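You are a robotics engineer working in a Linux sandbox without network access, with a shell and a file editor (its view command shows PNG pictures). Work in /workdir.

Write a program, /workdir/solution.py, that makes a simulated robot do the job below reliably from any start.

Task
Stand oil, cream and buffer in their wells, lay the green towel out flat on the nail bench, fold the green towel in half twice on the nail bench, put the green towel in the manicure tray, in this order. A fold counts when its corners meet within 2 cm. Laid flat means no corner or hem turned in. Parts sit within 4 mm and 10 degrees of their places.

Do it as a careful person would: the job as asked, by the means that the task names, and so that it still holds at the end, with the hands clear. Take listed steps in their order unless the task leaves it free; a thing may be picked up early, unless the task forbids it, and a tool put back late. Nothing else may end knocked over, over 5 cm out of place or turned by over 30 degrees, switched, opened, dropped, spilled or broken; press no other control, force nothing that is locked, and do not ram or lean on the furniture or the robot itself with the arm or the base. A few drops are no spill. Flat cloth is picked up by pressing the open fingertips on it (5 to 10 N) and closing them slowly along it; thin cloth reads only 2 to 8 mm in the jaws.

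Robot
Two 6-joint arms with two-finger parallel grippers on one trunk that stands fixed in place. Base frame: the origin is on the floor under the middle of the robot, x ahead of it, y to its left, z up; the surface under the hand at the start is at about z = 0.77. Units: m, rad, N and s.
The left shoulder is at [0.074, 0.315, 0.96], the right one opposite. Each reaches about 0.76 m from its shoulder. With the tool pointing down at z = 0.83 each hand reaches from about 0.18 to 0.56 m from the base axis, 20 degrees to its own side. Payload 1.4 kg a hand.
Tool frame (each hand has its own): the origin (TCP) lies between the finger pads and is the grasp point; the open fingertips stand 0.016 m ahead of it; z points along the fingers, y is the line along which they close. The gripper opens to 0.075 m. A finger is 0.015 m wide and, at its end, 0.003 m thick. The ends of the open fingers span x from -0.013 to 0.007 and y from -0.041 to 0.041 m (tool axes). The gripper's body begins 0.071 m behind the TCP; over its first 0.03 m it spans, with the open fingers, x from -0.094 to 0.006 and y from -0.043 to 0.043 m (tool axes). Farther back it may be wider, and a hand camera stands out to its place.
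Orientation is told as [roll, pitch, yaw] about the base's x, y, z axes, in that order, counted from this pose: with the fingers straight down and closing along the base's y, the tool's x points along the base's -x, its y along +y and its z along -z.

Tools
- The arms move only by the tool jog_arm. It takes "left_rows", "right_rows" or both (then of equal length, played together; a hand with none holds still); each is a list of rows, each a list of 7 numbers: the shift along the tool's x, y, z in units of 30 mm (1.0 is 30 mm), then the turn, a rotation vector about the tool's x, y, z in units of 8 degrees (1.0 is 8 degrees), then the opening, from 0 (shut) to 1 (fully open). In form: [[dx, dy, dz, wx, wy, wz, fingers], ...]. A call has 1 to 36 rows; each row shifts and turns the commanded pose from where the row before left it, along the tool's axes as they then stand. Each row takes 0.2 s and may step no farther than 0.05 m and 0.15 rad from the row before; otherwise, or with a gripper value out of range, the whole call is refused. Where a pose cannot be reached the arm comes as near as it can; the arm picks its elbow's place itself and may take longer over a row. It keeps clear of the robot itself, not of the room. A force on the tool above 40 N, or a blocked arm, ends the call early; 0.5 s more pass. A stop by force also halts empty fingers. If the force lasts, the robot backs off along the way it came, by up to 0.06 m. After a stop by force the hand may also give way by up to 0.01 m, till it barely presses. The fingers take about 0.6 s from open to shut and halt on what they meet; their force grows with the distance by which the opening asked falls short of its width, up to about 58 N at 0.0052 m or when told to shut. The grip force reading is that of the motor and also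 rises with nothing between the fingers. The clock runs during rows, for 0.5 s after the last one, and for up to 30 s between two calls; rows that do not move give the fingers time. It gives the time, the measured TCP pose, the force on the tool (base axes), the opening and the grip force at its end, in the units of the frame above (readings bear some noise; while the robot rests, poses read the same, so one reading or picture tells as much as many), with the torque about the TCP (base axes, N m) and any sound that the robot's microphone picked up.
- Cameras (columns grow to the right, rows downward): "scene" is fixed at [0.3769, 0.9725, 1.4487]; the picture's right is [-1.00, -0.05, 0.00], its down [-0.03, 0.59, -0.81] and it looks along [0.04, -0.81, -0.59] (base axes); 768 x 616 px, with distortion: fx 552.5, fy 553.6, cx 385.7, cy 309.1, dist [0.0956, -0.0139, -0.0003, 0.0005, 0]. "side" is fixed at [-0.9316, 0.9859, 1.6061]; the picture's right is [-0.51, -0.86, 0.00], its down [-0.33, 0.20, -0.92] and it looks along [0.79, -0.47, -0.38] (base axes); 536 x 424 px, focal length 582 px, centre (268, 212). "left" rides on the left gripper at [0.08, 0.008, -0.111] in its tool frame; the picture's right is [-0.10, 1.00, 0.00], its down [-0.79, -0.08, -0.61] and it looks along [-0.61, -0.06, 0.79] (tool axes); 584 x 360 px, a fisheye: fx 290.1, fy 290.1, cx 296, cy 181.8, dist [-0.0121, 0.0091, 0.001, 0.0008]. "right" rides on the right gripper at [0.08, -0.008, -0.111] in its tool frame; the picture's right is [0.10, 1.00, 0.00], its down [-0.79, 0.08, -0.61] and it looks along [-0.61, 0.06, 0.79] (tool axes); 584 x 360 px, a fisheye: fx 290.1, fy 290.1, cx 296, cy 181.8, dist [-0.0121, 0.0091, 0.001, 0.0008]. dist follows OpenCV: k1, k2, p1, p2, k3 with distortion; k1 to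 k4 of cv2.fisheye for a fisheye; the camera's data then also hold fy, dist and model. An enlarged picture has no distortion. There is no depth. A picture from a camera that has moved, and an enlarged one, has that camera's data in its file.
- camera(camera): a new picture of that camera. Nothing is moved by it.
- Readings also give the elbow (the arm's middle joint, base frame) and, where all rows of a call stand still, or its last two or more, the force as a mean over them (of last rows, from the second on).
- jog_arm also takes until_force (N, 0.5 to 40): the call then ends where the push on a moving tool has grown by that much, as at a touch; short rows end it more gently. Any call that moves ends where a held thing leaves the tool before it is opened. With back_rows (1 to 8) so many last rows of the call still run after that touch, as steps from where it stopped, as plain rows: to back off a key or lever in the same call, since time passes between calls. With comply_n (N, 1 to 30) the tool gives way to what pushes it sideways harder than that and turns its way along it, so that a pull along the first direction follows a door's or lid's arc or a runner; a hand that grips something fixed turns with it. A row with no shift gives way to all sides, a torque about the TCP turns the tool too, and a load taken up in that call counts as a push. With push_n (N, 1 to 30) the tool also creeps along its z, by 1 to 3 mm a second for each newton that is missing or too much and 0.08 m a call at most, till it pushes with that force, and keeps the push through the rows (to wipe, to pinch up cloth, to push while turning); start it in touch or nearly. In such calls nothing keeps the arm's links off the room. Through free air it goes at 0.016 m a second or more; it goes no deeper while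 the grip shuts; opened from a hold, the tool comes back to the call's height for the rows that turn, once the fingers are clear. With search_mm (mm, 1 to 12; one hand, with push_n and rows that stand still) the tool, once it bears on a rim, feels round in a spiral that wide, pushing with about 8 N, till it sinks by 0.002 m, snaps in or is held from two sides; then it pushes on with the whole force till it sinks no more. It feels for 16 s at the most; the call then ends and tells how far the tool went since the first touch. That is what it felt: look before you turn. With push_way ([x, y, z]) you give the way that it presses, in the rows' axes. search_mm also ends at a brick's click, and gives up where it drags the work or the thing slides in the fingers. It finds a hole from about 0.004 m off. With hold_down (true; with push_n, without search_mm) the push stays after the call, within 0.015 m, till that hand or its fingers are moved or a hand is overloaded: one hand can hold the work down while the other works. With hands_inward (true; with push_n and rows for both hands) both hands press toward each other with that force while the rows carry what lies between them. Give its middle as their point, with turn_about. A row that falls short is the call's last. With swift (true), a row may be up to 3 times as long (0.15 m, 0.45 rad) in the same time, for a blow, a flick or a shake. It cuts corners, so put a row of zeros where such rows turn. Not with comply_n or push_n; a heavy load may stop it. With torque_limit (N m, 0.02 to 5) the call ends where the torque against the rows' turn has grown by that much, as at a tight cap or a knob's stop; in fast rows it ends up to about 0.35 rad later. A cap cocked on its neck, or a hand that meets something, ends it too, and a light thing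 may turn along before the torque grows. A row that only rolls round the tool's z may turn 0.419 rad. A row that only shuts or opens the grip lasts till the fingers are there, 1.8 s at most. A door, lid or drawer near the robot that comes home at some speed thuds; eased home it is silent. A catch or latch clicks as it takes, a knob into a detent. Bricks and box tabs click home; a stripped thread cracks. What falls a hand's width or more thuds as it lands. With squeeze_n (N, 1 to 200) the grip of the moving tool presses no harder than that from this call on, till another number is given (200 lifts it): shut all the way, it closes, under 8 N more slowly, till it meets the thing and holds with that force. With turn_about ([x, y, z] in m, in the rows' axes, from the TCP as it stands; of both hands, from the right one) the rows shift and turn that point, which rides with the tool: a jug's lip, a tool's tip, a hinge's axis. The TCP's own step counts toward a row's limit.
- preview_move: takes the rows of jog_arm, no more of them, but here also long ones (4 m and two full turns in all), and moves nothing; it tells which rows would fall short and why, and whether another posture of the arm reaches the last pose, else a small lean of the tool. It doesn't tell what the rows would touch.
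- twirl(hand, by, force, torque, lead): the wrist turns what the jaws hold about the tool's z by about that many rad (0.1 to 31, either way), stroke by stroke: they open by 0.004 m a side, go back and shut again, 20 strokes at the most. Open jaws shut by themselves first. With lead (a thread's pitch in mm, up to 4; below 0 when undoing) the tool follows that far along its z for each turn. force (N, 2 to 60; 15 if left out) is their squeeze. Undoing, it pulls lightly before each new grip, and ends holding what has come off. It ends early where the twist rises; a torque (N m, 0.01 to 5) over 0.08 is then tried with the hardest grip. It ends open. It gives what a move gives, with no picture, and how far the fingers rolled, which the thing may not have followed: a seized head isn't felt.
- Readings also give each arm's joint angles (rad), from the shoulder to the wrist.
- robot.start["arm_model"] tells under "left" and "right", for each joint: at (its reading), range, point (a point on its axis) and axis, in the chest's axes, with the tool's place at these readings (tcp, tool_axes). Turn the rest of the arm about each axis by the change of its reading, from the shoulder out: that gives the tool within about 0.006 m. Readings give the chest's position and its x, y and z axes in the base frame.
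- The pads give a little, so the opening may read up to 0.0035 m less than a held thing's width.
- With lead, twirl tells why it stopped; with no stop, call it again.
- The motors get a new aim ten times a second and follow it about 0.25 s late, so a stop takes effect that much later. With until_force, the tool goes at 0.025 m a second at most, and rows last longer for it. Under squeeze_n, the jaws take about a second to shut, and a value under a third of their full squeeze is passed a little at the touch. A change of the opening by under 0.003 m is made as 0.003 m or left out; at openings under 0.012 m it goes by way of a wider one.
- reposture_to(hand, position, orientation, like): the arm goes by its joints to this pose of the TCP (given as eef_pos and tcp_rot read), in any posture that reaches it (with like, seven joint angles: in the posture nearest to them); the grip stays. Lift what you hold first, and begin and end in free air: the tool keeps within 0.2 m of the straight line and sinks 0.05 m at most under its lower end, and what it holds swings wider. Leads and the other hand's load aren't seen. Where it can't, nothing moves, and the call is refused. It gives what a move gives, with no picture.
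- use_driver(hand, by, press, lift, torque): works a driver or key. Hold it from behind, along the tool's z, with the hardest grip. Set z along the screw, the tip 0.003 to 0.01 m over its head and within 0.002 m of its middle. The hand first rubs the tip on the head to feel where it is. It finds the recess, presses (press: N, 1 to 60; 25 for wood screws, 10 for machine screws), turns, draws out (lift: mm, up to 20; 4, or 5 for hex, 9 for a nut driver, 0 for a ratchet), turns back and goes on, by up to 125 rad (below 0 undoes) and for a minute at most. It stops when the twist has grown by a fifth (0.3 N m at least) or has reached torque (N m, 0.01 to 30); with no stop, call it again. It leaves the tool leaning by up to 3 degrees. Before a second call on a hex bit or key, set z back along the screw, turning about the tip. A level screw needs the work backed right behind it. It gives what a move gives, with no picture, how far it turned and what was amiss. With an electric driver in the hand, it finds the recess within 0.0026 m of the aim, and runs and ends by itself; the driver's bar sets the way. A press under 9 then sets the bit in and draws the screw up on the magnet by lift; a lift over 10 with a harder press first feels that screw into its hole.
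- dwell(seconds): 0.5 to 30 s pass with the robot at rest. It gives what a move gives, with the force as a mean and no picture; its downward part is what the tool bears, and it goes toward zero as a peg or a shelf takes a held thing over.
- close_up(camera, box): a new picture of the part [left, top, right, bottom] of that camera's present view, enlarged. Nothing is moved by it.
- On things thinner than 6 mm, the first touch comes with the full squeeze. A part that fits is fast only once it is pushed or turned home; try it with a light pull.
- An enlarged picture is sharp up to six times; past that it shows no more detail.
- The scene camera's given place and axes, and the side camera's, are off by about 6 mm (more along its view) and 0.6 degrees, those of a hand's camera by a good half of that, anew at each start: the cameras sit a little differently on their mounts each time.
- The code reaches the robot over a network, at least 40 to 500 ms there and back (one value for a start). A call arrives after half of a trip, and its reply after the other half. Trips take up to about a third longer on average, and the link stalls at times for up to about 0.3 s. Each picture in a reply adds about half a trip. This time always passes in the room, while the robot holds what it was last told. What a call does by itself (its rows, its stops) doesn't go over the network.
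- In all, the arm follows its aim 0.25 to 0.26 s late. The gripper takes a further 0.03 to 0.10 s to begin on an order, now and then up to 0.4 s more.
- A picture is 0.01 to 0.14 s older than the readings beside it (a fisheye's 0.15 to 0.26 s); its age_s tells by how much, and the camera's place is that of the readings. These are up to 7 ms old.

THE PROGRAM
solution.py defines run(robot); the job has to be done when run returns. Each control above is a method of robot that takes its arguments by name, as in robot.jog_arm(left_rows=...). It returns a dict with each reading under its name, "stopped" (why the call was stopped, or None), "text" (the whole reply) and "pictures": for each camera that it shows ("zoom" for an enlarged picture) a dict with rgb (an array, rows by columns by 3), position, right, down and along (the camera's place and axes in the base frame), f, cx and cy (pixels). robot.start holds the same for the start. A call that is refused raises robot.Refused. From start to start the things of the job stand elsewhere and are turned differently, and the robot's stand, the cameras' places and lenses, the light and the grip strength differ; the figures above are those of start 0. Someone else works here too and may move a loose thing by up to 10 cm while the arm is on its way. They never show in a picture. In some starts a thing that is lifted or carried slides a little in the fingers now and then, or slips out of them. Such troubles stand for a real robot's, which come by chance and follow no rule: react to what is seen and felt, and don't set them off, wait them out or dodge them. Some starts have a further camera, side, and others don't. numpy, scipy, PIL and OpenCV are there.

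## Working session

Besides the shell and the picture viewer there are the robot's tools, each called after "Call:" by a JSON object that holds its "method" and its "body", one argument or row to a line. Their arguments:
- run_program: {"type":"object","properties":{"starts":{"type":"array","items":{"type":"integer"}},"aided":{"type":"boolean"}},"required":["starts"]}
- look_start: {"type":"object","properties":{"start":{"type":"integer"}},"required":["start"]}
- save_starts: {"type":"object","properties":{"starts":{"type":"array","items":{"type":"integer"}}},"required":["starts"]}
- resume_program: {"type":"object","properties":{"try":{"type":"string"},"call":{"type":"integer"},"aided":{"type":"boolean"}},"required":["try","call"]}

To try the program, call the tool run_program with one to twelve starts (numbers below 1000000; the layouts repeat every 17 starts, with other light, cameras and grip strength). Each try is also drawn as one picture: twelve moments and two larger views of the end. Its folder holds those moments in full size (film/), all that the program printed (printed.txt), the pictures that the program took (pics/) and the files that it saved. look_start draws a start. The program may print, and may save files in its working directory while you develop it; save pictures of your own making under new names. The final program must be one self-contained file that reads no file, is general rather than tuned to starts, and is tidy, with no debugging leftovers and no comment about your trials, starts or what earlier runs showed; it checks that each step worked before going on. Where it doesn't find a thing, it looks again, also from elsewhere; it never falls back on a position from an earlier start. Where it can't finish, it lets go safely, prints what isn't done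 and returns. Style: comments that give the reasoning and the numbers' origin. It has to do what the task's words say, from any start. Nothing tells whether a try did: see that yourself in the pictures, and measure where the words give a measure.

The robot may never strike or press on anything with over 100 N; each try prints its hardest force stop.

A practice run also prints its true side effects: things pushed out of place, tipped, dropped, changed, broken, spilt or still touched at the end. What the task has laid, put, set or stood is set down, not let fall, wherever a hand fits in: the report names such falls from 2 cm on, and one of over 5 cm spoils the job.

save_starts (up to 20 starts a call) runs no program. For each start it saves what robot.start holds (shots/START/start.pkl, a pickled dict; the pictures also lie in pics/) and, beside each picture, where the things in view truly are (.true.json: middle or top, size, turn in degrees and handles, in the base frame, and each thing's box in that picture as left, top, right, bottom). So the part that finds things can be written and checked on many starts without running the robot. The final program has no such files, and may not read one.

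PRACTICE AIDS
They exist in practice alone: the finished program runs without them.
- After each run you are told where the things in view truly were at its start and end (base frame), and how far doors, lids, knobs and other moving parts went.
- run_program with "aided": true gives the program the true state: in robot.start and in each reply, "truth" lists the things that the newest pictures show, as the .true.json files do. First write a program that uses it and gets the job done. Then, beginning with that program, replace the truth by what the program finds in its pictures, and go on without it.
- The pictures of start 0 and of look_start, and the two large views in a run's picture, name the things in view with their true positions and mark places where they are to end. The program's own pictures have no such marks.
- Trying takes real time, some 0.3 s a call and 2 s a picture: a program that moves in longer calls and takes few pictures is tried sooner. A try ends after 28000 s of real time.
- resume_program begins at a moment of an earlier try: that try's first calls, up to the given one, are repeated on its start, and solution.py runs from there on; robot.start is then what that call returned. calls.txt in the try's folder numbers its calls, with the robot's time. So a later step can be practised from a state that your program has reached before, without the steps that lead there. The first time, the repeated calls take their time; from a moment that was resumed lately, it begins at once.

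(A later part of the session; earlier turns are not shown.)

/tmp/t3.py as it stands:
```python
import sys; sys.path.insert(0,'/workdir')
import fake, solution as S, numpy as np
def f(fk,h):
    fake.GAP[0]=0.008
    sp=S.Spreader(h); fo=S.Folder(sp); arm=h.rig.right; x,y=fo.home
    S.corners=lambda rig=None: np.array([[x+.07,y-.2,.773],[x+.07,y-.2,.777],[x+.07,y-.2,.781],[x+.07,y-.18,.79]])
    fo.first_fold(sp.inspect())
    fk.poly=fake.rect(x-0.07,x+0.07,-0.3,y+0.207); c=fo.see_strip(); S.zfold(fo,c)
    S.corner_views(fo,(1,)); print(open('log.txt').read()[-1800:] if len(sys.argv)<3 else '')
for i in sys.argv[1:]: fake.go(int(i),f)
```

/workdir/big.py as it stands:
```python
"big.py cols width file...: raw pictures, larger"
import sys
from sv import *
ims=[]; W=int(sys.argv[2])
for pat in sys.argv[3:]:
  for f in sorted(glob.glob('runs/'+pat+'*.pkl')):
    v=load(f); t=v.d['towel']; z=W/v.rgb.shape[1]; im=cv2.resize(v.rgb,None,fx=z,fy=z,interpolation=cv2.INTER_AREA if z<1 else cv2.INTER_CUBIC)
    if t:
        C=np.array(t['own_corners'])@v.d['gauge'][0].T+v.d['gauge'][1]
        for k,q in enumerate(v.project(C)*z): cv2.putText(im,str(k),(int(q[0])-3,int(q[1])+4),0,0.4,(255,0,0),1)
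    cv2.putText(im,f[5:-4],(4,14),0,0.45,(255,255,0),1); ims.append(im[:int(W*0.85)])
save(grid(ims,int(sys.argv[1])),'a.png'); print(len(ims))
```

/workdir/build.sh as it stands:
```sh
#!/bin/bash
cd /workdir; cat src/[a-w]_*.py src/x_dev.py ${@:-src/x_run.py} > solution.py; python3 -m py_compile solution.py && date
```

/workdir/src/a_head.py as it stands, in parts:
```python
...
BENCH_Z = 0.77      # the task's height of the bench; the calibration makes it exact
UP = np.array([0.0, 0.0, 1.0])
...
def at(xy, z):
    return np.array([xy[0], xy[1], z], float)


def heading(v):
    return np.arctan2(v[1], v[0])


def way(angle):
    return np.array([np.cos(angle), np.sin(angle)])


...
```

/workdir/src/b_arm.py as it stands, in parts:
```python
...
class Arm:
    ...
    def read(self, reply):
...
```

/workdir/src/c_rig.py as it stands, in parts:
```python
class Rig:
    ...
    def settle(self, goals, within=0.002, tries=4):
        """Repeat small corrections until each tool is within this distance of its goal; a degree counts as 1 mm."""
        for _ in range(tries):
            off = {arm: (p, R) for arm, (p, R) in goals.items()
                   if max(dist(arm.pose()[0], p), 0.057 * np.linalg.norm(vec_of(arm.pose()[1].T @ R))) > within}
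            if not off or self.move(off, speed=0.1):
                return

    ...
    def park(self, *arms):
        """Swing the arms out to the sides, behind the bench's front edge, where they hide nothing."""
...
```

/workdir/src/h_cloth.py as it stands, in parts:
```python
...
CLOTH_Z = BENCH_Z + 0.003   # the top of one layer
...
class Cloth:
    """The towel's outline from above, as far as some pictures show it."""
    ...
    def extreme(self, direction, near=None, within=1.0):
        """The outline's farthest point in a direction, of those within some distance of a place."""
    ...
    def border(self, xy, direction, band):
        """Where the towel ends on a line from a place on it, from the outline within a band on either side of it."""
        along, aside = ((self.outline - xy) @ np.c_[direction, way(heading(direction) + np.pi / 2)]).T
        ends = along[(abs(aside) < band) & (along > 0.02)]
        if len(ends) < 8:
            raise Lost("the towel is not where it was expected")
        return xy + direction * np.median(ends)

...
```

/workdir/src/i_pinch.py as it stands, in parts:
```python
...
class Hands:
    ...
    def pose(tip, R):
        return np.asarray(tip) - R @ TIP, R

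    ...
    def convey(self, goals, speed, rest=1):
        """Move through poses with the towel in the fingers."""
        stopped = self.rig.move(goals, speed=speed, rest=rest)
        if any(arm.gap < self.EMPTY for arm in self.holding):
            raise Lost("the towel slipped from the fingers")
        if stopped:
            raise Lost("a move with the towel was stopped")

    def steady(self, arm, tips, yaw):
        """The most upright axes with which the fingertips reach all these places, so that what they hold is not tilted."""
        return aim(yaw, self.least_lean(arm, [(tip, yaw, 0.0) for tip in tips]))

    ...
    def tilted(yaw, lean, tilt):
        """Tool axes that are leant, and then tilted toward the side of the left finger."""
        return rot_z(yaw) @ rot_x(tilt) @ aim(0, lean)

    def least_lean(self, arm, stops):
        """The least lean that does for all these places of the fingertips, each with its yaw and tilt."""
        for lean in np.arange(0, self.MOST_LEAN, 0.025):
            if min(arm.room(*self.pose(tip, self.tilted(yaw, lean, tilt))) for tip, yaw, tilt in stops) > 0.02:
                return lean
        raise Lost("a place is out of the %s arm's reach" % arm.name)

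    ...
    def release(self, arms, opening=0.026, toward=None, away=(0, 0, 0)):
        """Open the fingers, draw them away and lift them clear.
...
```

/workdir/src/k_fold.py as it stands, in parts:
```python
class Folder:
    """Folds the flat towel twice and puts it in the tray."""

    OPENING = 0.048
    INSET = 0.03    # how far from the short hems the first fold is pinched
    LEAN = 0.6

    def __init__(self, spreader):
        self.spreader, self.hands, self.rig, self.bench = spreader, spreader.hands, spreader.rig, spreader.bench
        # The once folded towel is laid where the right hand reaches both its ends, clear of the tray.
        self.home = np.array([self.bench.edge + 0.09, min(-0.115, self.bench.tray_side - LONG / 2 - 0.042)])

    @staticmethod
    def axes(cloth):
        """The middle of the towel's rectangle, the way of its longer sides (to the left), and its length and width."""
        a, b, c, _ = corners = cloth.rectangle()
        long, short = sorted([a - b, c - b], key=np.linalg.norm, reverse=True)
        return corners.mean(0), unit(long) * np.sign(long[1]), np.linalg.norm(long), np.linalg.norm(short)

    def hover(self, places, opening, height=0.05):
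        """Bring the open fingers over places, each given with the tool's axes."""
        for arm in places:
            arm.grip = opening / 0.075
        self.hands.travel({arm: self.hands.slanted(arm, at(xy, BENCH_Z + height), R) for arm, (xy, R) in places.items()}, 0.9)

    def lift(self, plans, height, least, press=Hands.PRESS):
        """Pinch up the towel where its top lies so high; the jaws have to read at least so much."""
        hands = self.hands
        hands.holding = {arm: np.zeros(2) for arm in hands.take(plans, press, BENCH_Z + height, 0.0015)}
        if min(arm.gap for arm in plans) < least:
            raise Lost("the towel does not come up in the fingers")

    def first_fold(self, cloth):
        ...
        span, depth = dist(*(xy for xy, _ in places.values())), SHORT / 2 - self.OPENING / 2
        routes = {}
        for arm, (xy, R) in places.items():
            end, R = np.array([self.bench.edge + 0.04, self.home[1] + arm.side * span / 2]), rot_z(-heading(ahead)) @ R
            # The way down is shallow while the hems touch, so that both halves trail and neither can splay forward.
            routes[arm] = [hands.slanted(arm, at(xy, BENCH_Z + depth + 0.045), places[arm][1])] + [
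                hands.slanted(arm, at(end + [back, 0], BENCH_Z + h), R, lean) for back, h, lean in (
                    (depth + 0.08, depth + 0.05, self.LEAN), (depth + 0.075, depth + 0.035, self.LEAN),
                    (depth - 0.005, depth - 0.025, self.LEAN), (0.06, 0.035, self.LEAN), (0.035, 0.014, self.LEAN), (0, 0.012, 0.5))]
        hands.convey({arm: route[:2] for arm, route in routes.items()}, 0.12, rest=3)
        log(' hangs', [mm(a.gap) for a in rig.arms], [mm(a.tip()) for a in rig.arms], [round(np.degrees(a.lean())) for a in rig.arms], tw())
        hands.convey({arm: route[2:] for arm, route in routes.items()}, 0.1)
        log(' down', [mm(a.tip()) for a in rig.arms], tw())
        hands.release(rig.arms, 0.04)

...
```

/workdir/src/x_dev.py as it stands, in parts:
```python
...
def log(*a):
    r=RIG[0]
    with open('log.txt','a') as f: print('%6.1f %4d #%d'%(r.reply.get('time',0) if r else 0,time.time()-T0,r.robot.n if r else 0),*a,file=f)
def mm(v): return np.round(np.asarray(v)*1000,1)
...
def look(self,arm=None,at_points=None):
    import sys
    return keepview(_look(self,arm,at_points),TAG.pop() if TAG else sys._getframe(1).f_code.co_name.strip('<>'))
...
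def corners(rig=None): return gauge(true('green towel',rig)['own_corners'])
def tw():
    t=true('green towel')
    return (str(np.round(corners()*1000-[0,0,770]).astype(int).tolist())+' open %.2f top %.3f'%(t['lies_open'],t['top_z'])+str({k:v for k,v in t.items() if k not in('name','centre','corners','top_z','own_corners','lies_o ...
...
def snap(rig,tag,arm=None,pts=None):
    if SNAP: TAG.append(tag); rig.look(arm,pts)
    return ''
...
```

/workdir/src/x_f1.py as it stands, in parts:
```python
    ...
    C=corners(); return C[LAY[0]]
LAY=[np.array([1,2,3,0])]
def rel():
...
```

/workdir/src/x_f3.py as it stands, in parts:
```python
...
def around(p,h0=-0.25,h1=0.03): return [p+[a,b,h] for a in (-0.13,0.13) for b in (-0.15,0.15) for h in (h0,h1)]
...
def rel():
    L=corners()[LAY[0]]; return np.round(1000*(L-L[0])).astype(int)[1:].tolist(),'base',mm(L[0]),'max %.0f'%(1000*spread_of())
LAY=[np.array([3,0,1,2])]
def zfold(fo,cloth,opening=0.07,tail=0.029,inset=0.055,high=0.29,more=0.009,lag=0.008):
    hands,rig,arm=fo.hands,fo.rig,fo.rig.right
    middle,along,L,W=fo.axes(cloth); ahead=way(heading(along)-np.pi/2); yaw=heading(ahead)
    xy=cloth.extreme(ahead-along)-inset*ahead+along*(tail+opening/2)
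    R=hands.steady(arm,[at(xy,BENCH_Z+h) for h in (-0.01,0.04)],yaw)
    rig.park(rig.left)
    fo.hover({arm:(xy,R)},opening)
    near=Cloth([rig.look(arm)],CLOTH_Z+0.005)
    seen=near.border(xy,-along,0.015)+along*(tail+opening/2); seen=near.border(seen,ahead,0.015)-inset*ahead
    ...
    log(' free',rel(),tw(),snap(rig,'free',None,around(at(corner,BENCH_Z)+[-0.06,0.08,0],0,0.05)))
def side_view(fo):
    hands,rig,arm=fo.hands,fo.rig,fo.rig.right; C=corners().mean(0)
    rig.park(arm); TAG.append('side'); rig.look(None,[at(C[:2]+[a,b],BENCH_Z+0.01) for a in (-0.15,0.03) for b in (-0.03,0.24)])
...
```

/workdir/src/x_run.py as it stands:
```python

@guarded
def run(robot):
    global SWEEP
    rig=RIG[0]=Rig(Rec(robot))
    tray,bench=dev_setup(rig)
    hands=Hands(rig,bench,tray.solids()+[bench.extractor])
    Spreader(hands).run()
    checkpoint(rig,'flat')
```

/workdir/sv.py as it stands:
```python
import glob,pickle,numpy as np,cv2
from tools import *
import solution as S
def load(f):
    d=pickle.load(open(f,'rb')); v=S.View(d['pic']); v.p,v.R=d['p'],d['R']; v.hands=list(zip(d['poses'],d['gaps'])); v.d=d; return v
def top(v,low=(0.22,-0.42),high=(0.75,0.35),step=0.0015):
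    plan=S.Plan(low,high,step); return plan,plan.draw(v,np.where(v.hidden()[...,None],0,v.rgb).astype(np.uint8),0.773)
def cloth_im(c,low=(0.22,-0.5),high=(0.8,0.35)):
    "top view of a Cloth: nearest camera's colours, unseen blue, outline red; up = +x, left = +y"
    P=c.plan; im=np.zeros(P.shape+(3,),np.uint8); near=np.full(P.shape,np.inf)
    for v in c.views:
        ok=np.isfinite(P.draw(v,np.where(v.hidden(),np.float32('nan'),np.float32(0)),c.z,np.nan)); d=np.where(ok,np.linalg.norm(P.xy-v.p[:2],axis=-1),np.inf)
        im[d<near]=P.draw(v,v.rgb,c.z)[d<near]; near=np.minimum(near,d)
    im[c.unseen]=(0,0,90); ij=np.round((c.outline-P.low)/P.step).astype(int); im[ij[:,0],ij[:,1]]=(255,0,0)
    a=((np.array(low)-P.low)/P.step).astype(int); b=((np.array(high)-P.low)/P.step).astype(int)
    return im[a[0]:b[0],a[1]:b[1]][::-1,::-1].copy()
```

View /workdir/v/a.png

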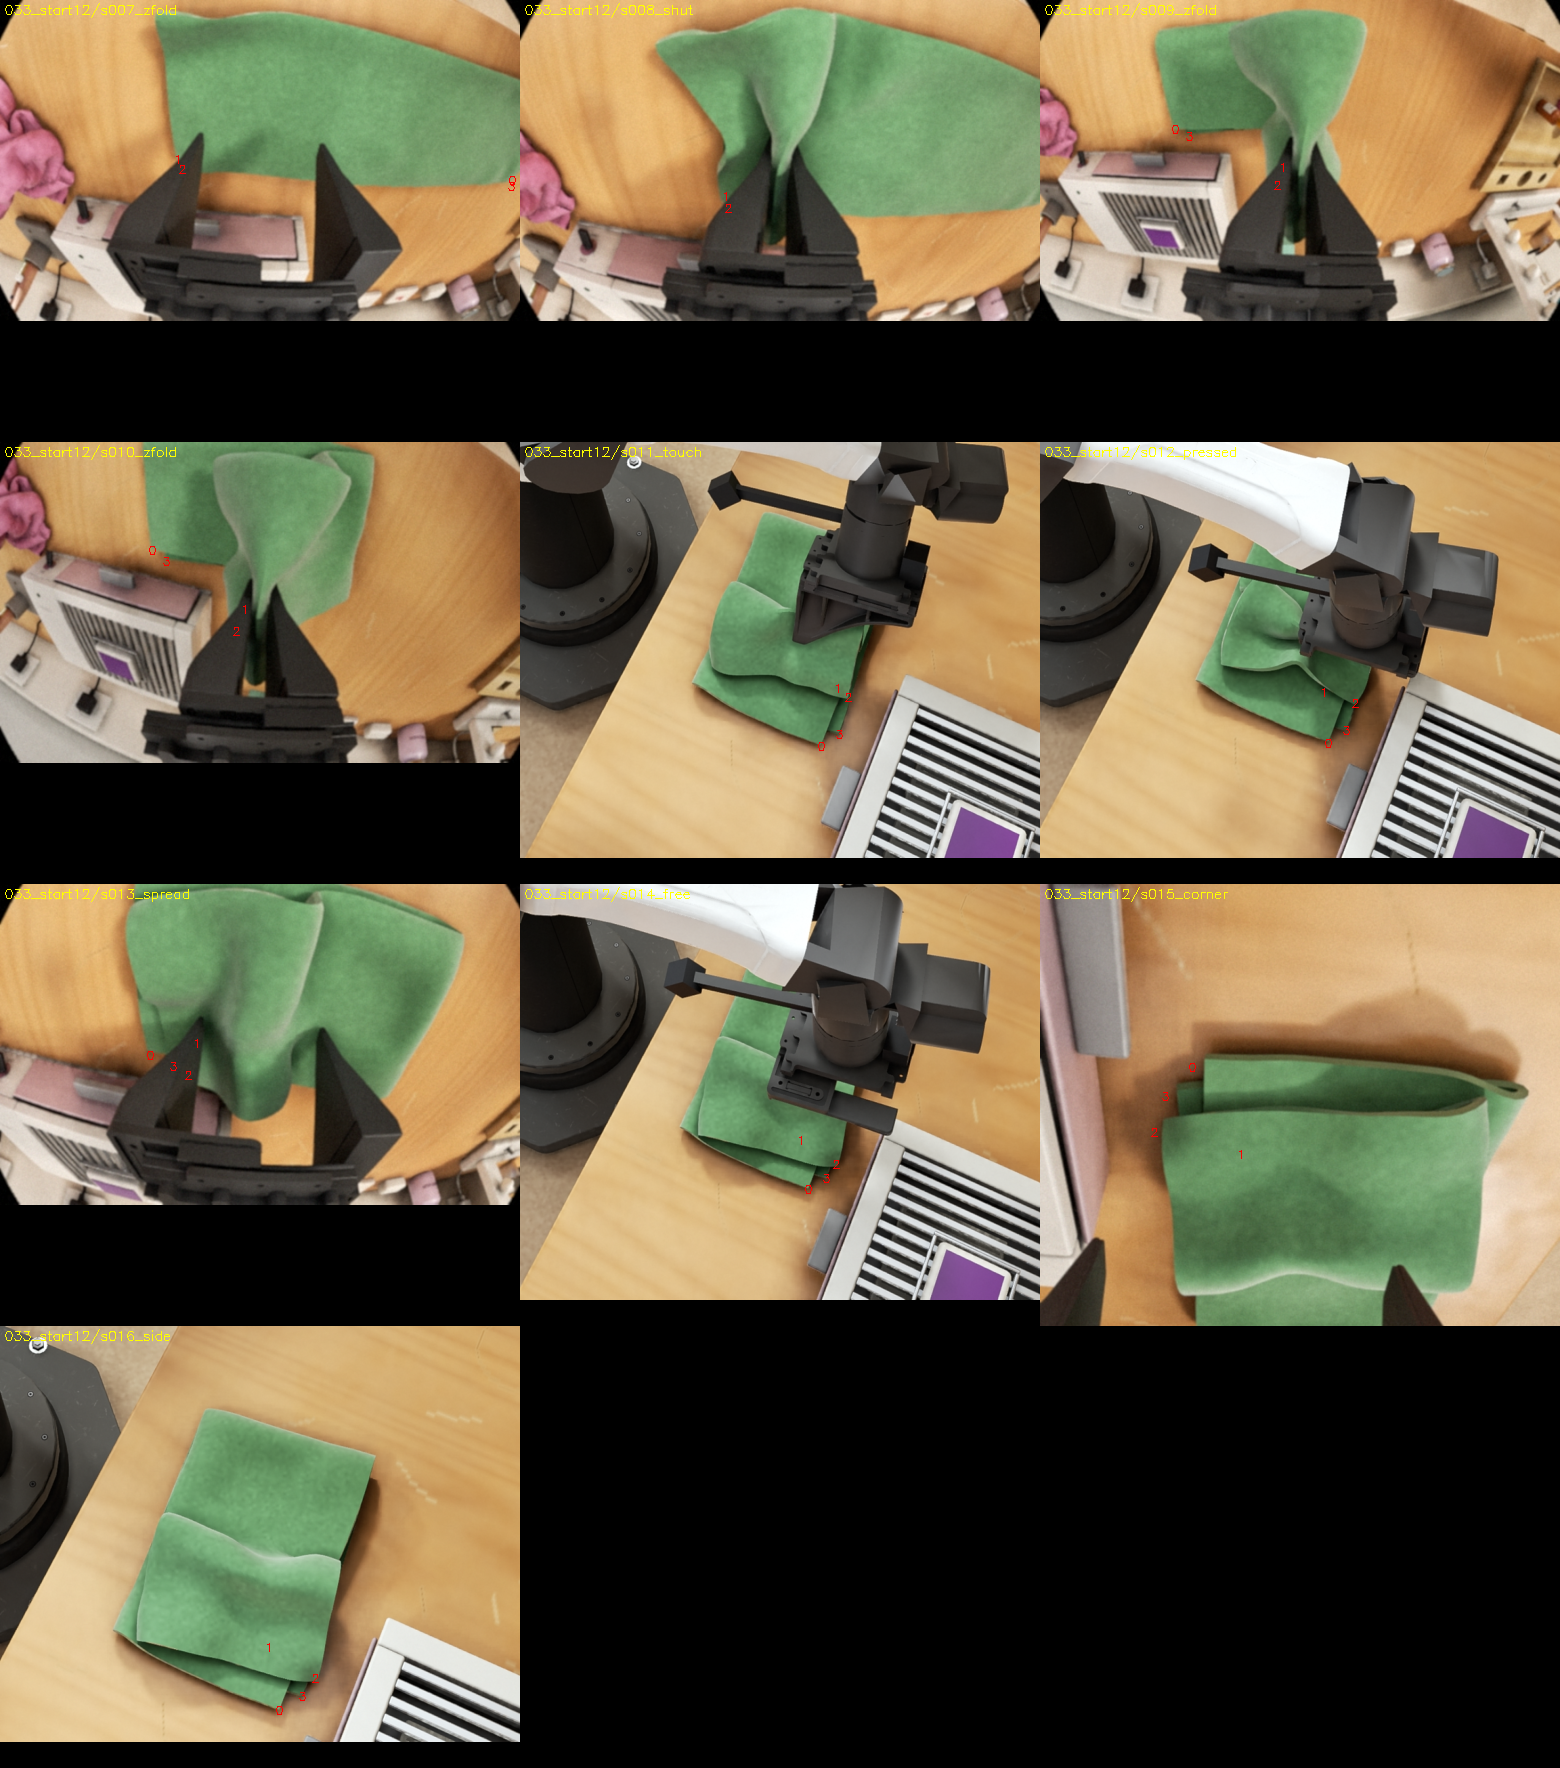

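```bash
cd /workdir
python3 - <<'E'
s=open('src/k_fold.py').read()
s=s.replace("min(-0.115, self.bench.tray_side","min(-0.155, self.bench.tray_side")
s=s.replace("LEAN = 0.6","LEAN = 0.35").replace("(0.035, 0.014, self.LEAN), (0, 0.012, 0.5))]","(0.035, 0.016, self.LEAN), (0, 0.012, self.LEAN))]")
open('src/k_fold.py','w').write(s)
s=open('src/x_f3.py').read()
a=s.index('def zfold'); b=s.index('def side_view')
z='''def zfold(fo,cloth,opening=0.07,tail=0.011,inset=0.05,high=0.305,wrap=1.65,more=-0.021):
    hands,rig,arm=fo.hands,fo.rig,fo.rig.right
    middle,along,L,W=fo.axes(cloth); ahead=way(heading(along)-np.pi/2); yaw=heading(ahead)
    xy=cloth.extreme(ahead+along)-inset*ahead-along*(tail+opening/2)
    R=hands.steady(arm,[at(xy,BENCH_Z+h) for h in (-0.01,0.04)],yaw)
    rig.park(rig.left)
    fo.hover({arm:(xy,R)},opening)
    near=Cloth([rig.look(arm)],CLOTH_Z+0.005)
    seen=near.border(xy,along,0.015)-along*(tail+opening/2); seen=near.border(seen,ahead,0.015)-inset*ahead
    C=corners()[:,:2]; log(' pinch',mm(seen-xy),'true',mm((C-seen)@along),mm((C-seen)@ahead))
    fo.lift({arm:(seen,R,(0,0))},0.006,0.005,0.017)
    x=fo.bench.edge+0.105
    def stop(xy,h,yaw,tilt):
        tip=at(xy,BENCH_Z+h); return hands.pose(tip,hands.tilted(yaw,hands.least_lean(arm,[(tip,yaw,tilt)])+0.02,tilt))
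    route=[stop((x,y),h,0,t) for y,h,t in ((-0.03,0.11,0.2),(-0.12,0.24,0.8),(-0.19,high,1.3),(-0.19,high,wrap),(-0.1,0.235,wrap-0.15),(-0.02,0.165,1.2),(-0.065,0.14,1.0),(-0.1,0.1,0.75))]
    shift=lambda:(lambda C:(np.round(1000*(C[3]-C[0])).tolist(),np.round(1000*(C[2]-C[1])).tolist()))(corners())
    hands.convey({arm:route[:4]},0.15,rest=2); log(' up',mm(arm.gap),mm(arm.tip()),shift(),tw(),snap(rig,'up',None,around(arm.tip(),-0.31)))
    hands.convey({arm:route[4:6]},0.12); log(' back',mm(arm.gap),mm(arm.tip()),shift(),tw())
    hands.convey({arm:route[6:]},0.1,rest=2); log(' half',mm(arm.gap),mm(arm.tip()),shift(),tw())
    def corner_of(seen,corner):
        end=seen.border(corner-0.04*ahead+0.04*along,-along,0.02); side=seen.border(corner-0.04*ahead+0.02*along,ahead,0.012)
        return end+ahead*np.dot(side-end,ahead)
    C=corners(); truth=np.array([C[[1,2],0].max()+0.003,C[[1,2],1].min()-0.003])
    seen=Cloth([rig.look(arm)],CLOTH_Z+0.002); along,ahead,yaw=way(np.pi/2),way(0),0
    try:
        corner=corner_of(seen,seen.extreme([1,-1],truth,0.1))
        a,b=(seen.border(corner+[-s,0.04],-along,0.01) for s in (0.02,0.09)); log(' lower corner',mm(corner-truth),'turn %.1f'%np.degrees(heading(a-b)))
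    except Lost: log(' not seen')
    corner=truth
    over=lambda s,h,t:stop(corner-(inset+0.002)*ahead+s*along,h,yaw,t)
    take=tail+opening+more; last=over(take,0.03,0.85)
    hands.convey({arm:[over(take+0.02,0.06,0.85),last]},0.08); rig.settle({arm:last},0.002,1)
    log(' down',mm(arm.gap),mm(arm.pose()[0]-last[0]),mm(arm.tip()),shift(),tw(),snap(rig,'down',None,around(arm.tip(),-0.03)),snap(rig,'down',arm))
    hands.release([arm],0.075,{arm:UP},at(-0.085*along,0.012))
    log(' free',rel(),tw())
'''
s=s[:a]+z+s[b:]
s=s.replace("LAY=[np.array([3,0,1,2])]","LAY=[np.array([1,2,3,0])]")
open('src/x_f4.py','w').write(s)
E
./build.sh src/x_f4.py; sed -i 's/-0.3,y+0.207/-0.22,y+0.207/; s/y-.2,/-.22,/g' /tmp/t3.py; python3 /tmp/t3.py 12 | cut -c1-150
```

```text
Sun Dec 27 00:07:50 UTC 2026
 [[517, -220, 3], [517, -220, 7], [517, -220, 11], [517, -335, 20]] open 0.24 top 0.844
  22.2    0 #12  down [array([397. ,  15. , 781.4]), array([ 396.6, -325. ,  781.1])] [[517, -220, 3], [517, -220, 7], [517, -220, 11], [517, -335, 20
  38.9    1 #20  pinch [-0.8 -0.8] true [-223.5 -223.5 -223.5 -338.5] [54. 54. 54. 54.]
  44.5    1 #24  press right [-1.  -0.7  3. ] [0 0 0] lean 7 yaw -0 open 70
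  47.0    1 #25  shut right [-1.  -0.7  3. ] 8.0 
  48.5    1 #26  took [('right', np.float64(8.0))] [[517, -220, 3], [517, -220, 7], [517, -220, 11], [517, -335, 20]] open 0.24 top 0.844
  53.4    1 #27  up 8.0 [ 461.8 -189.6 1075.7] ([0.0, -115.0, 17.0], [0.0, 0.0, 4.0]) [[517, -220, 3], [517, -220, 7], [517, -220, 11], [517, -335, 20
  56.1    1 #28  back 8.0 [461.  -20.3 929. ] ([0.0, -115.0, 17.0], [0.0, 0.0, 4.0]) [[517, -220, 3], [517, -220, 7], [517, -220, 11], [517, -335, 20]
  58.6    1 #29  half 8.0 [ 461.  -100.1  868.1] ([0.0, -115.0, 17.0], [0.0, 0.0, 4.0]) [[517, -220, 3], [517, -220, 7], [517, -220, 11], [517, -335, 
  58.6    1 #30  lower corner [-4.  4.] turn 0.0
  60.7    1 #31  down 8.0 [-0.5 -0.1 -0.3] [ 467.5 -163.1  799.6] ([0.0, -115.0, 17.0], [0.0, 0.0, 4.0]) [[517, -220, 3], [517, -220, 7], [517, -220, 
  62.4    1 #32  open [[517, -220, 3], [517, -220, 7], [517, -220, 11], [517, -335, 20]] open 0.24 top 0.844 
  64.5    1 #33  free ([[0, 0, 4], [0, -115, 13], [0, 0, -4]], 'base', array([ 517., -220.,  777.]), 'max 116') [[517, -220, 3], [517, -220, 7], [517,
  68.0    1 #35 corners ([[0, 0, 4], [0, -115, 13], [0, 0, -4]], 'base', array([ 517., -220.,  777.]), 'max 116')

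 clear (np.float64(0.016347067749141173), 'right', (np.float64(0.11), np.float64(-0.18), np.float64(0.06))) time 68
```

```bash
cd /workdir && ./build.sh src/x_f4.py && tail -5 solution.py && cat src/x_f4.py
```

```text
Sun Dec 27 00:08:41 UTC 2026
    fo=Folder(sp); arm=rig.right
    fo.first_fold(sp.inspect()); cloth=fo.see_strip(); packet(fo,cloth)
    SNAP=True
    zfold(fo,cloth)
    corner_views(fo,(1,)); side_view(fo)

def pairs():
    C=corners(); return 'pairs '+' '.join('%d%d:%s'%(a,b,np.round(1000*(C[a]-C[b])).astype(int).tolist()) for a,b in ((0,3),(1,2),(0,1),(3,2)) if dist(C[a],C[b])<0.15)+' max %.0f'%(1000*spread_of())
def spread_of():
    C=corners(); return max(dist(a,b) for a in C for b in C)
def resume_towel(robot,path):
    rig,d=resumed(robot,path); tray,bench=dev_setup(rig)
    hands=Hands(rig,bench,tray.solids()+[bench.extractor]); return rig,tray,bench,hands,Spreader(hands)
def around(p,h0=-0.25,h1=0.03): return [p+[a,b,h] for a in (-0.13,0.13) for b in (-0.15,0.15) for h in (h0,h1)]
def packet(fo,cloth):
    middle,along,L,W=fo.axes(cloth)
    log('packet',mm(middle),mm([L,W]),'turn %.0f'%np.degrees(heading(along)-np.pi/2),tw()); log(pairs())
    return middle,along,L,W
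def corner_views(fo,which=(1,)):
    hands,rig,arm=fo.hands,fo.rig,fo.rig.right; C=corners(); c=C[np.argmin(C[:,2]),:2]+[-0.03,0.02]
    for k in which:
        yaw,lean,back=((0,0.0,0.0),(np.pi/2,0.25,0.16))[k]
        for more in np.arange(0,0.8,0.05):
            R=aim(yaw,lean+more); p=at(c-way(yaw)*back,BENCH_Z+0.22)-R@[0.08,0,-0.111]
            if arm.room(p,R)>0.02: break
        arm.grip=1.0; hands.travel({arm:(p,R)},0)
        TAG.append('corner'); rig.look(arm,[at(c+[a,b],BENCH_Z+0.01) for a in (-0.11,0.07) for b in (-0.06,0.11)])
    log('corners',rel())
def rel():
    L=corners()[LAY[0]]; return np.round(1000*(L-L[0])).astype(int)[1:].tolist(),'base',mm(L[0]),'max %.0f'%(1000*spread_of())
LAY=[np.array([1,2,3,0])]
def zfold(fo,cloth,opening=0.07,tail=0.011,inset=0.05,high=0.305,wrap=1.65,more=-0.021):
    hands,rig,arm=fo.hands,fo.rig,fo.rig.right
    middle,along,L,W=fo.axes(cloth); ahead=way(heading(along)-np.pi/2); yaw=heading(ahead)
    xy=cloth.extreme(ahead+along)-inset*ahead-along*(tail+opening/2)
    R=hands.steady(arm,[at(xy,BENCH_Z+h) for h in (-0.01,0.04)],yaw)
    rig.park(rig.left)
    fo.hover({arm:(xy,R)},opening)
    near=Cloth([rig.look(arm)],CLOTH_Z+0.005)
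    seen=near.border(xy,along,0.015)-along*(tail+opening/2); seen=near.border(seen,ahead,0.015)-inset*ahead
    C=corners()[:,:2]; log(' pinch',mm(seen-xy),'true',mm((C-seen)@along),mm((C-seen)@ahead))
    fo.lift({arm:(seen,R,(0,0))},0.006,0.005,0.017)
    x=fo.bench.edge+0.105
    def stop(xy,h,yaw,tilt):
        tip=at(xy,BENCH_Z+h); return hands.pose(tip,hands.tilted(yaw,hands.least_lean(arm,[(tip,yaw,tilt)])+0.02,tilt))
    route=[stop((x,y),h,0,t) for y,h,t in ((-0.03,0.11,0.2),(-0.12,0.24,0.8),(-0.19,high,1.3),(-0.19,high,wrap),(-0.1,0.235,wrap-0.15),(-0.02,0.165,1.2),(-0.065,0.14,1.0),(-0.1,0.1,0.75))]
    shift=lambda:(lambda C:(np.round(1000*(C[3]-C[0])).tolist(),np.round(1000*(C[2]-C[1])).tolist()))(corners())
    hands.convey({arm:route[:4]},0.15,rest=2); log(' up',mm(arm.gap),mm(arm.tip()),shift(),tw(),snap(rig,'up',None,around(arm.tip(),-0.31)))
    hands.convey({arm:route[4:6]},0.12); log(' back',mm(arm.gap),mm(arm.tip()),shift(),tw())
    hands.convey({arm:route[6:]},0.1,rest=2); log(' half',mm(arm.gap),mm(arm.tip()),shift(),tw())
    def corner_of(seen,corner):
        end=seen.border(corner-0.04*ahead+0.04*along,-along,0.02); side=seen.border(corner-0.04*ahead+0.02*along,ahead,0.012)
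        return end+ahead*np.dot(side-end,ahead)
    C=corners(); truth=np.array([C[[1,2],0].max()+0.003,C[[1,2],1].min()-0.003])
    seen=Cloth([rig.look(arm)],CLOTH_Z+0.002); along,ahead,yaw=way(np.pi/2),way(0),0
    try:
        corner=corner_of(seen,seen.extreme([1,-1],truth,0.1))
        a,b=(seen.border(corner+[-s,0.04],-along,0.01) for s in (0.02,0.09)); log(' lower corner',mm(corner-truth),'turn %.1f'%np.degrees(heading(a-b)))
    except Lost: log(' not seen')
    corner=truth
    over=lambda s,h,t:stop(corner-(inset+0.002)*ahead+s*along,h,yaw,t)
    take=tail+opening+more; last=over(take,0.03,0.85)
    hands.convey({arm:[over(take+0.02,0.06,0.85),last]},0.08); rig.settle({arm:last},0.002,1)
    log(' down',mm(arm.gap),mm(arm.pose()[0]-last[0]),mm(arm.tip()),shift(),tw(),snap(rig,'down',None,around(arm.tip(),-0.03)),snap(rig,'down',arm))
    hands.release([arm],0.075,{arm:UP},at(-0.085*along,0.012))
    log(' free',rel(),tw())
def side_view(fo):
    hands,rig,arm=fo.hands,fo.rig,fo.rig.right; C=corners().mean(0)
    rig.park(arm); TAG.append('side'); rig.look(None,[at(C[:2]+[a,b],BENCH_Z+0.01) for a in (-0.15,0.03) for b in (-0.03,0.24)])
@guarded
def run(robot):
    global SNAP
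    rig,tray,bench,hands,sp=resume_towel(robot,'/workdir/runs/018_start12/ck_laid3.pkl')
    fo=Folder(sp); arm=rig.right
    fo.first_fold(sp.inspect()); cloth=fo.see_strip(); packet(fo,cloth)
    SNAP=True
    zfold(fo,cloth)
    corner_views(fo,(1,)); side_view(fo)
```

Call:
{"method": "resume_program", "body": {
  "try": "018_start12",
  "call": 130,
  "aided": true
}}

```text
start 12: the program ran to its end; ended at 392 s after 47 calls; force stops 0; side effects: none; picture: runs/034_start12/film.png
truly, at the start (base frame, m): manicure tray middle [0.517, 0.395, 0.781], turned -90.0 degrees; cuticle oil middle [0.457, 0.32, 0.817], turned -80.0 degrees; hand cream middle [0.472, 0.465, 0.799], turned -105.0 degrees; nail buffer middle [0.442, 0.39, 0.821], turned -78.0 degrees; green towel middle [0.471, -0.302, 0.796], its own corners [[0.513, -0.245, 0.773], [0.363, -0.262, 0.773], [0.385, -0.25, 0.81], [0.585, -0.409, 0.791]], 24% lying open; nail bench top [0.572, 0.065, 0.77], turned -90.0 degrees; manicure tray top [0.487, 0.395, 0.776], turned -90.0 degrees
truly, at the end (base frame, m): manicure tray middle [0.517, 0.395, 0.781], turned -90.0 degrees; cuticle oil middle [0.457, 0.32, 0.817], turned -80.0 degrees; hand cream middle [0.472, 0.465, 0.799], turned -105.0 degrees; nail buffer middle [0.442, 0.39, 0.821], turned -78.0 degrees; green towel middle [0.469, -0.142, 0.785], its own corners [[0.527, -0.144, 0.795], [0.517, -0.237, 0.773], [0.53, -0.236, 0.775], [0.54, -0.149, 0.79]], 27% lying open; nail bench top [0.572, 0.065, 0.77], turned -90.0 degrees; manicure tray top [0.487, 0.395, 0.776], turned -90.0 degrees; pink t-shirt middle [0.509, -0.559, 0.803], its own corners (two of the hem, then the upper outer ends) [[0.5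, -0.479, 0.771], [0.51, -0.551, 0.771], [0.409, -0.607, 0.771], [0.581, -0.503, 0.771]], the middle of its top edge [0.484, -0.644, 0.775], 20% lying open; blank swatch middle [0.452, -0.785, 0.777], turned -90.0 degrees; dust extractor switch middle [0.581, -0.44, 0.799], turned to -18.0 degrees (shut -18.0, open 18.0)
truly, parts that move: dust extractor drawer slides from 0 (shut) to 160 (open) mm: -0 at the start, -0 to -0 on the way, -0 at the end; dust extractor switch turns from -18 (shut) to 18 (open) degrees: -18 at the start, -18 to -18 on the way, -18 at the end; make-up mirror switch turns from -18 (shut) to 18 (open) degrees: -18 at the start, -18 to -18 on the way, -18 at the end; nail drill switch slides from 0 (shut) to 12 (open) mm: -0 at the start, -0 to -0 on the way, -0 at the end; nail cupboard right door turns from 0 (shut) to 100 (open) degrees: 0 at the start, 0 to 0 on the way, 0 at the end
```

```bash
cd /workdir && cut -c1-260 runs/034_start12/log.txt | sed 's/np.float64//g; s/array//g'; ls runs/034_start12 | head -40; python3 big.py 3 520 '034_start12/s00[0-9]' '034_start12/s01[0-9]'
```

```text
 299.6    6 #130 cached
 299.6    6 #130 bench edge -4.4 middle -37.0 mirror -3.9 gauge -0.1
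 306.1   34 #135  centre left [-3.7 -0. ] true 2.2 272.4
 306.1   41 #136  centre right [-7.4 -0.1] true 6.6 264.1
 314.1   66 #141  press left [1.3 0.7 0.1] [-1.1 -0.4  6.3] lean 0 yaw -89 open 48
 314.1   66 #141  press right [ 1.7 -0.4 -2.9] [2.6 1.2 6.3] lean 0 yaw -270 open 48
 318.8   95 #142  shut left [ 2.5  0.6 -0.7] 3.6 
 318.8   95 #142  shut right [ 2.3 -1.6 -3.7] 3.9 
 320.4  110 #143  took [('left', (3.6)), ('right', (3.9))] [[381, 239, 3], [386, -171, 3], [615, -167, 3], [615, 246, 3]] open 0.89 top 0.807
 324.7  150 #144  hangs [(3.6), (3.6)] [([579.6,  11.2, 930.9]), ([ 579.1, -325.4,  928.6])] [34, 19] [[574, 42, 38], [566, -362, 42], [573, -360, 46], [580, 44, 42]] open 0.12 top 0.949
 328.2  182 #145  down [([401.3,  16.5, 784.4]), ([ 394.9, -324.7,  781.9])] [[513, 50, 3], [507, -361, 3], [520, -361, 4], [525, 53, 3]] open 0.50 top 0.801
 338.7  225 #150 packet [ 462.5 -156.3] [420.6 142.3] turn -2 [[513, 50, 3], [507, -362, 3], [520, -362, 4], [525, 53, 3]] open 0.50 top 0.802
 338.7  225 #150 pairs 03:[-12, -3, 0] 12:[-13, 0, -1] max 415
 348.5  252 #153  pinch [ 4.4 -2.4] true [  48.  -364.  -363.6   51.3] [40.4 46.9 59.9 52.3]
 356.1  281 #158  press right [-4.9 -2.9  0.8] [ 7.8  3.9 10.1] lean 6 yaw -1 open 70
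 358.8  308 #160  shut right [-1.3  1.9  3.4] 8.7 
 360.4  318 #161  took [('right', (8.4))] [[513, 25, 17], [515, -328, 3], [526, -325, 5], [524, 28, 22]] open 0.44 top 0.838
 365.4  367 #163  up 8.1 [ 456.7 -190.3 1072.1] ([15.0, -16.0, -9.0], [13.0, 3.0, 1.0]) [[499, -178, 330], [518, -234, 3], [531, -231, 4], [514, -194, 321]] open 0.12 top 1.102 
 368.5  389 #164  back 7.8 [458.3 -19.3 935.5] ([20.0, -12.0, -3.0], [12.0, 1.0, 2.0]) [[495, 14, 184], [517, -235, 3], [529, -234, 5], [515, 2, 181]] open 0.31 top 0.961
 371.2  411 #165  half 7.6 [ 457.6 -100.5  872.3] ([20.0, -11.0, 3.0], [12.0, 1.0, 2.0]) [[493, -61, 107], [517, -235, 3], [529, -234, 5], [513, -72, 110]] open 0.28 top 0.903
 371.2  418 #166  not seen
 375.3  454 #170  down 7.6 [ 2.4 -2.7 -1.4] [ 482.1 -180.8  798.3] ([19.0, -12.0, 3.0], [13.0, 1.0, 2.0]) [[520, -143, 36], [516, -236, 3], [529, -235, 5], [539, -155, 39]] open 0.26 top 0.845  
 377.8  471 #172  open [[526, -135, 24], [516, -236, 3], [529, -235, 5], [538, -145, 20]] open 0.27 top 0.840 
 380.3  483 #173  free ([[13, 1, 2], [23, 88, 17], [10, 93, 22]], 'base', ([ 515.5, -235.8,  773. ]), 'max 96') [[526, -143, 25], [516, -236, 3], [529, -235, 5], [539, -148, 20]] open 0.27 top 0.846
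 383.9  494 #175 corners ([[13, 1, 2], [23, 88, 17], [10, 93, 22]], 'base', ([ 515.5, -235.8,  773. ]), 'max 96')
 391.8  516 #177 end
calls.txt
film
film.png
log.txt
pics
printed.txt
s001_survey.pkl
s002_survey.pkl
s003_first_fold.pkl
s004_first_fold.pkl
s005_survey.pkl
s006_survey.pkl
s007_zfold.pkl
s008_shut.pkl
s009_up.pkl
s010_zfold.pkl
s011_down.pkl
s012_down.pkl
s013_open.pkl
s014_corner.pkl
s015_side.pkl
solution.py
15
```

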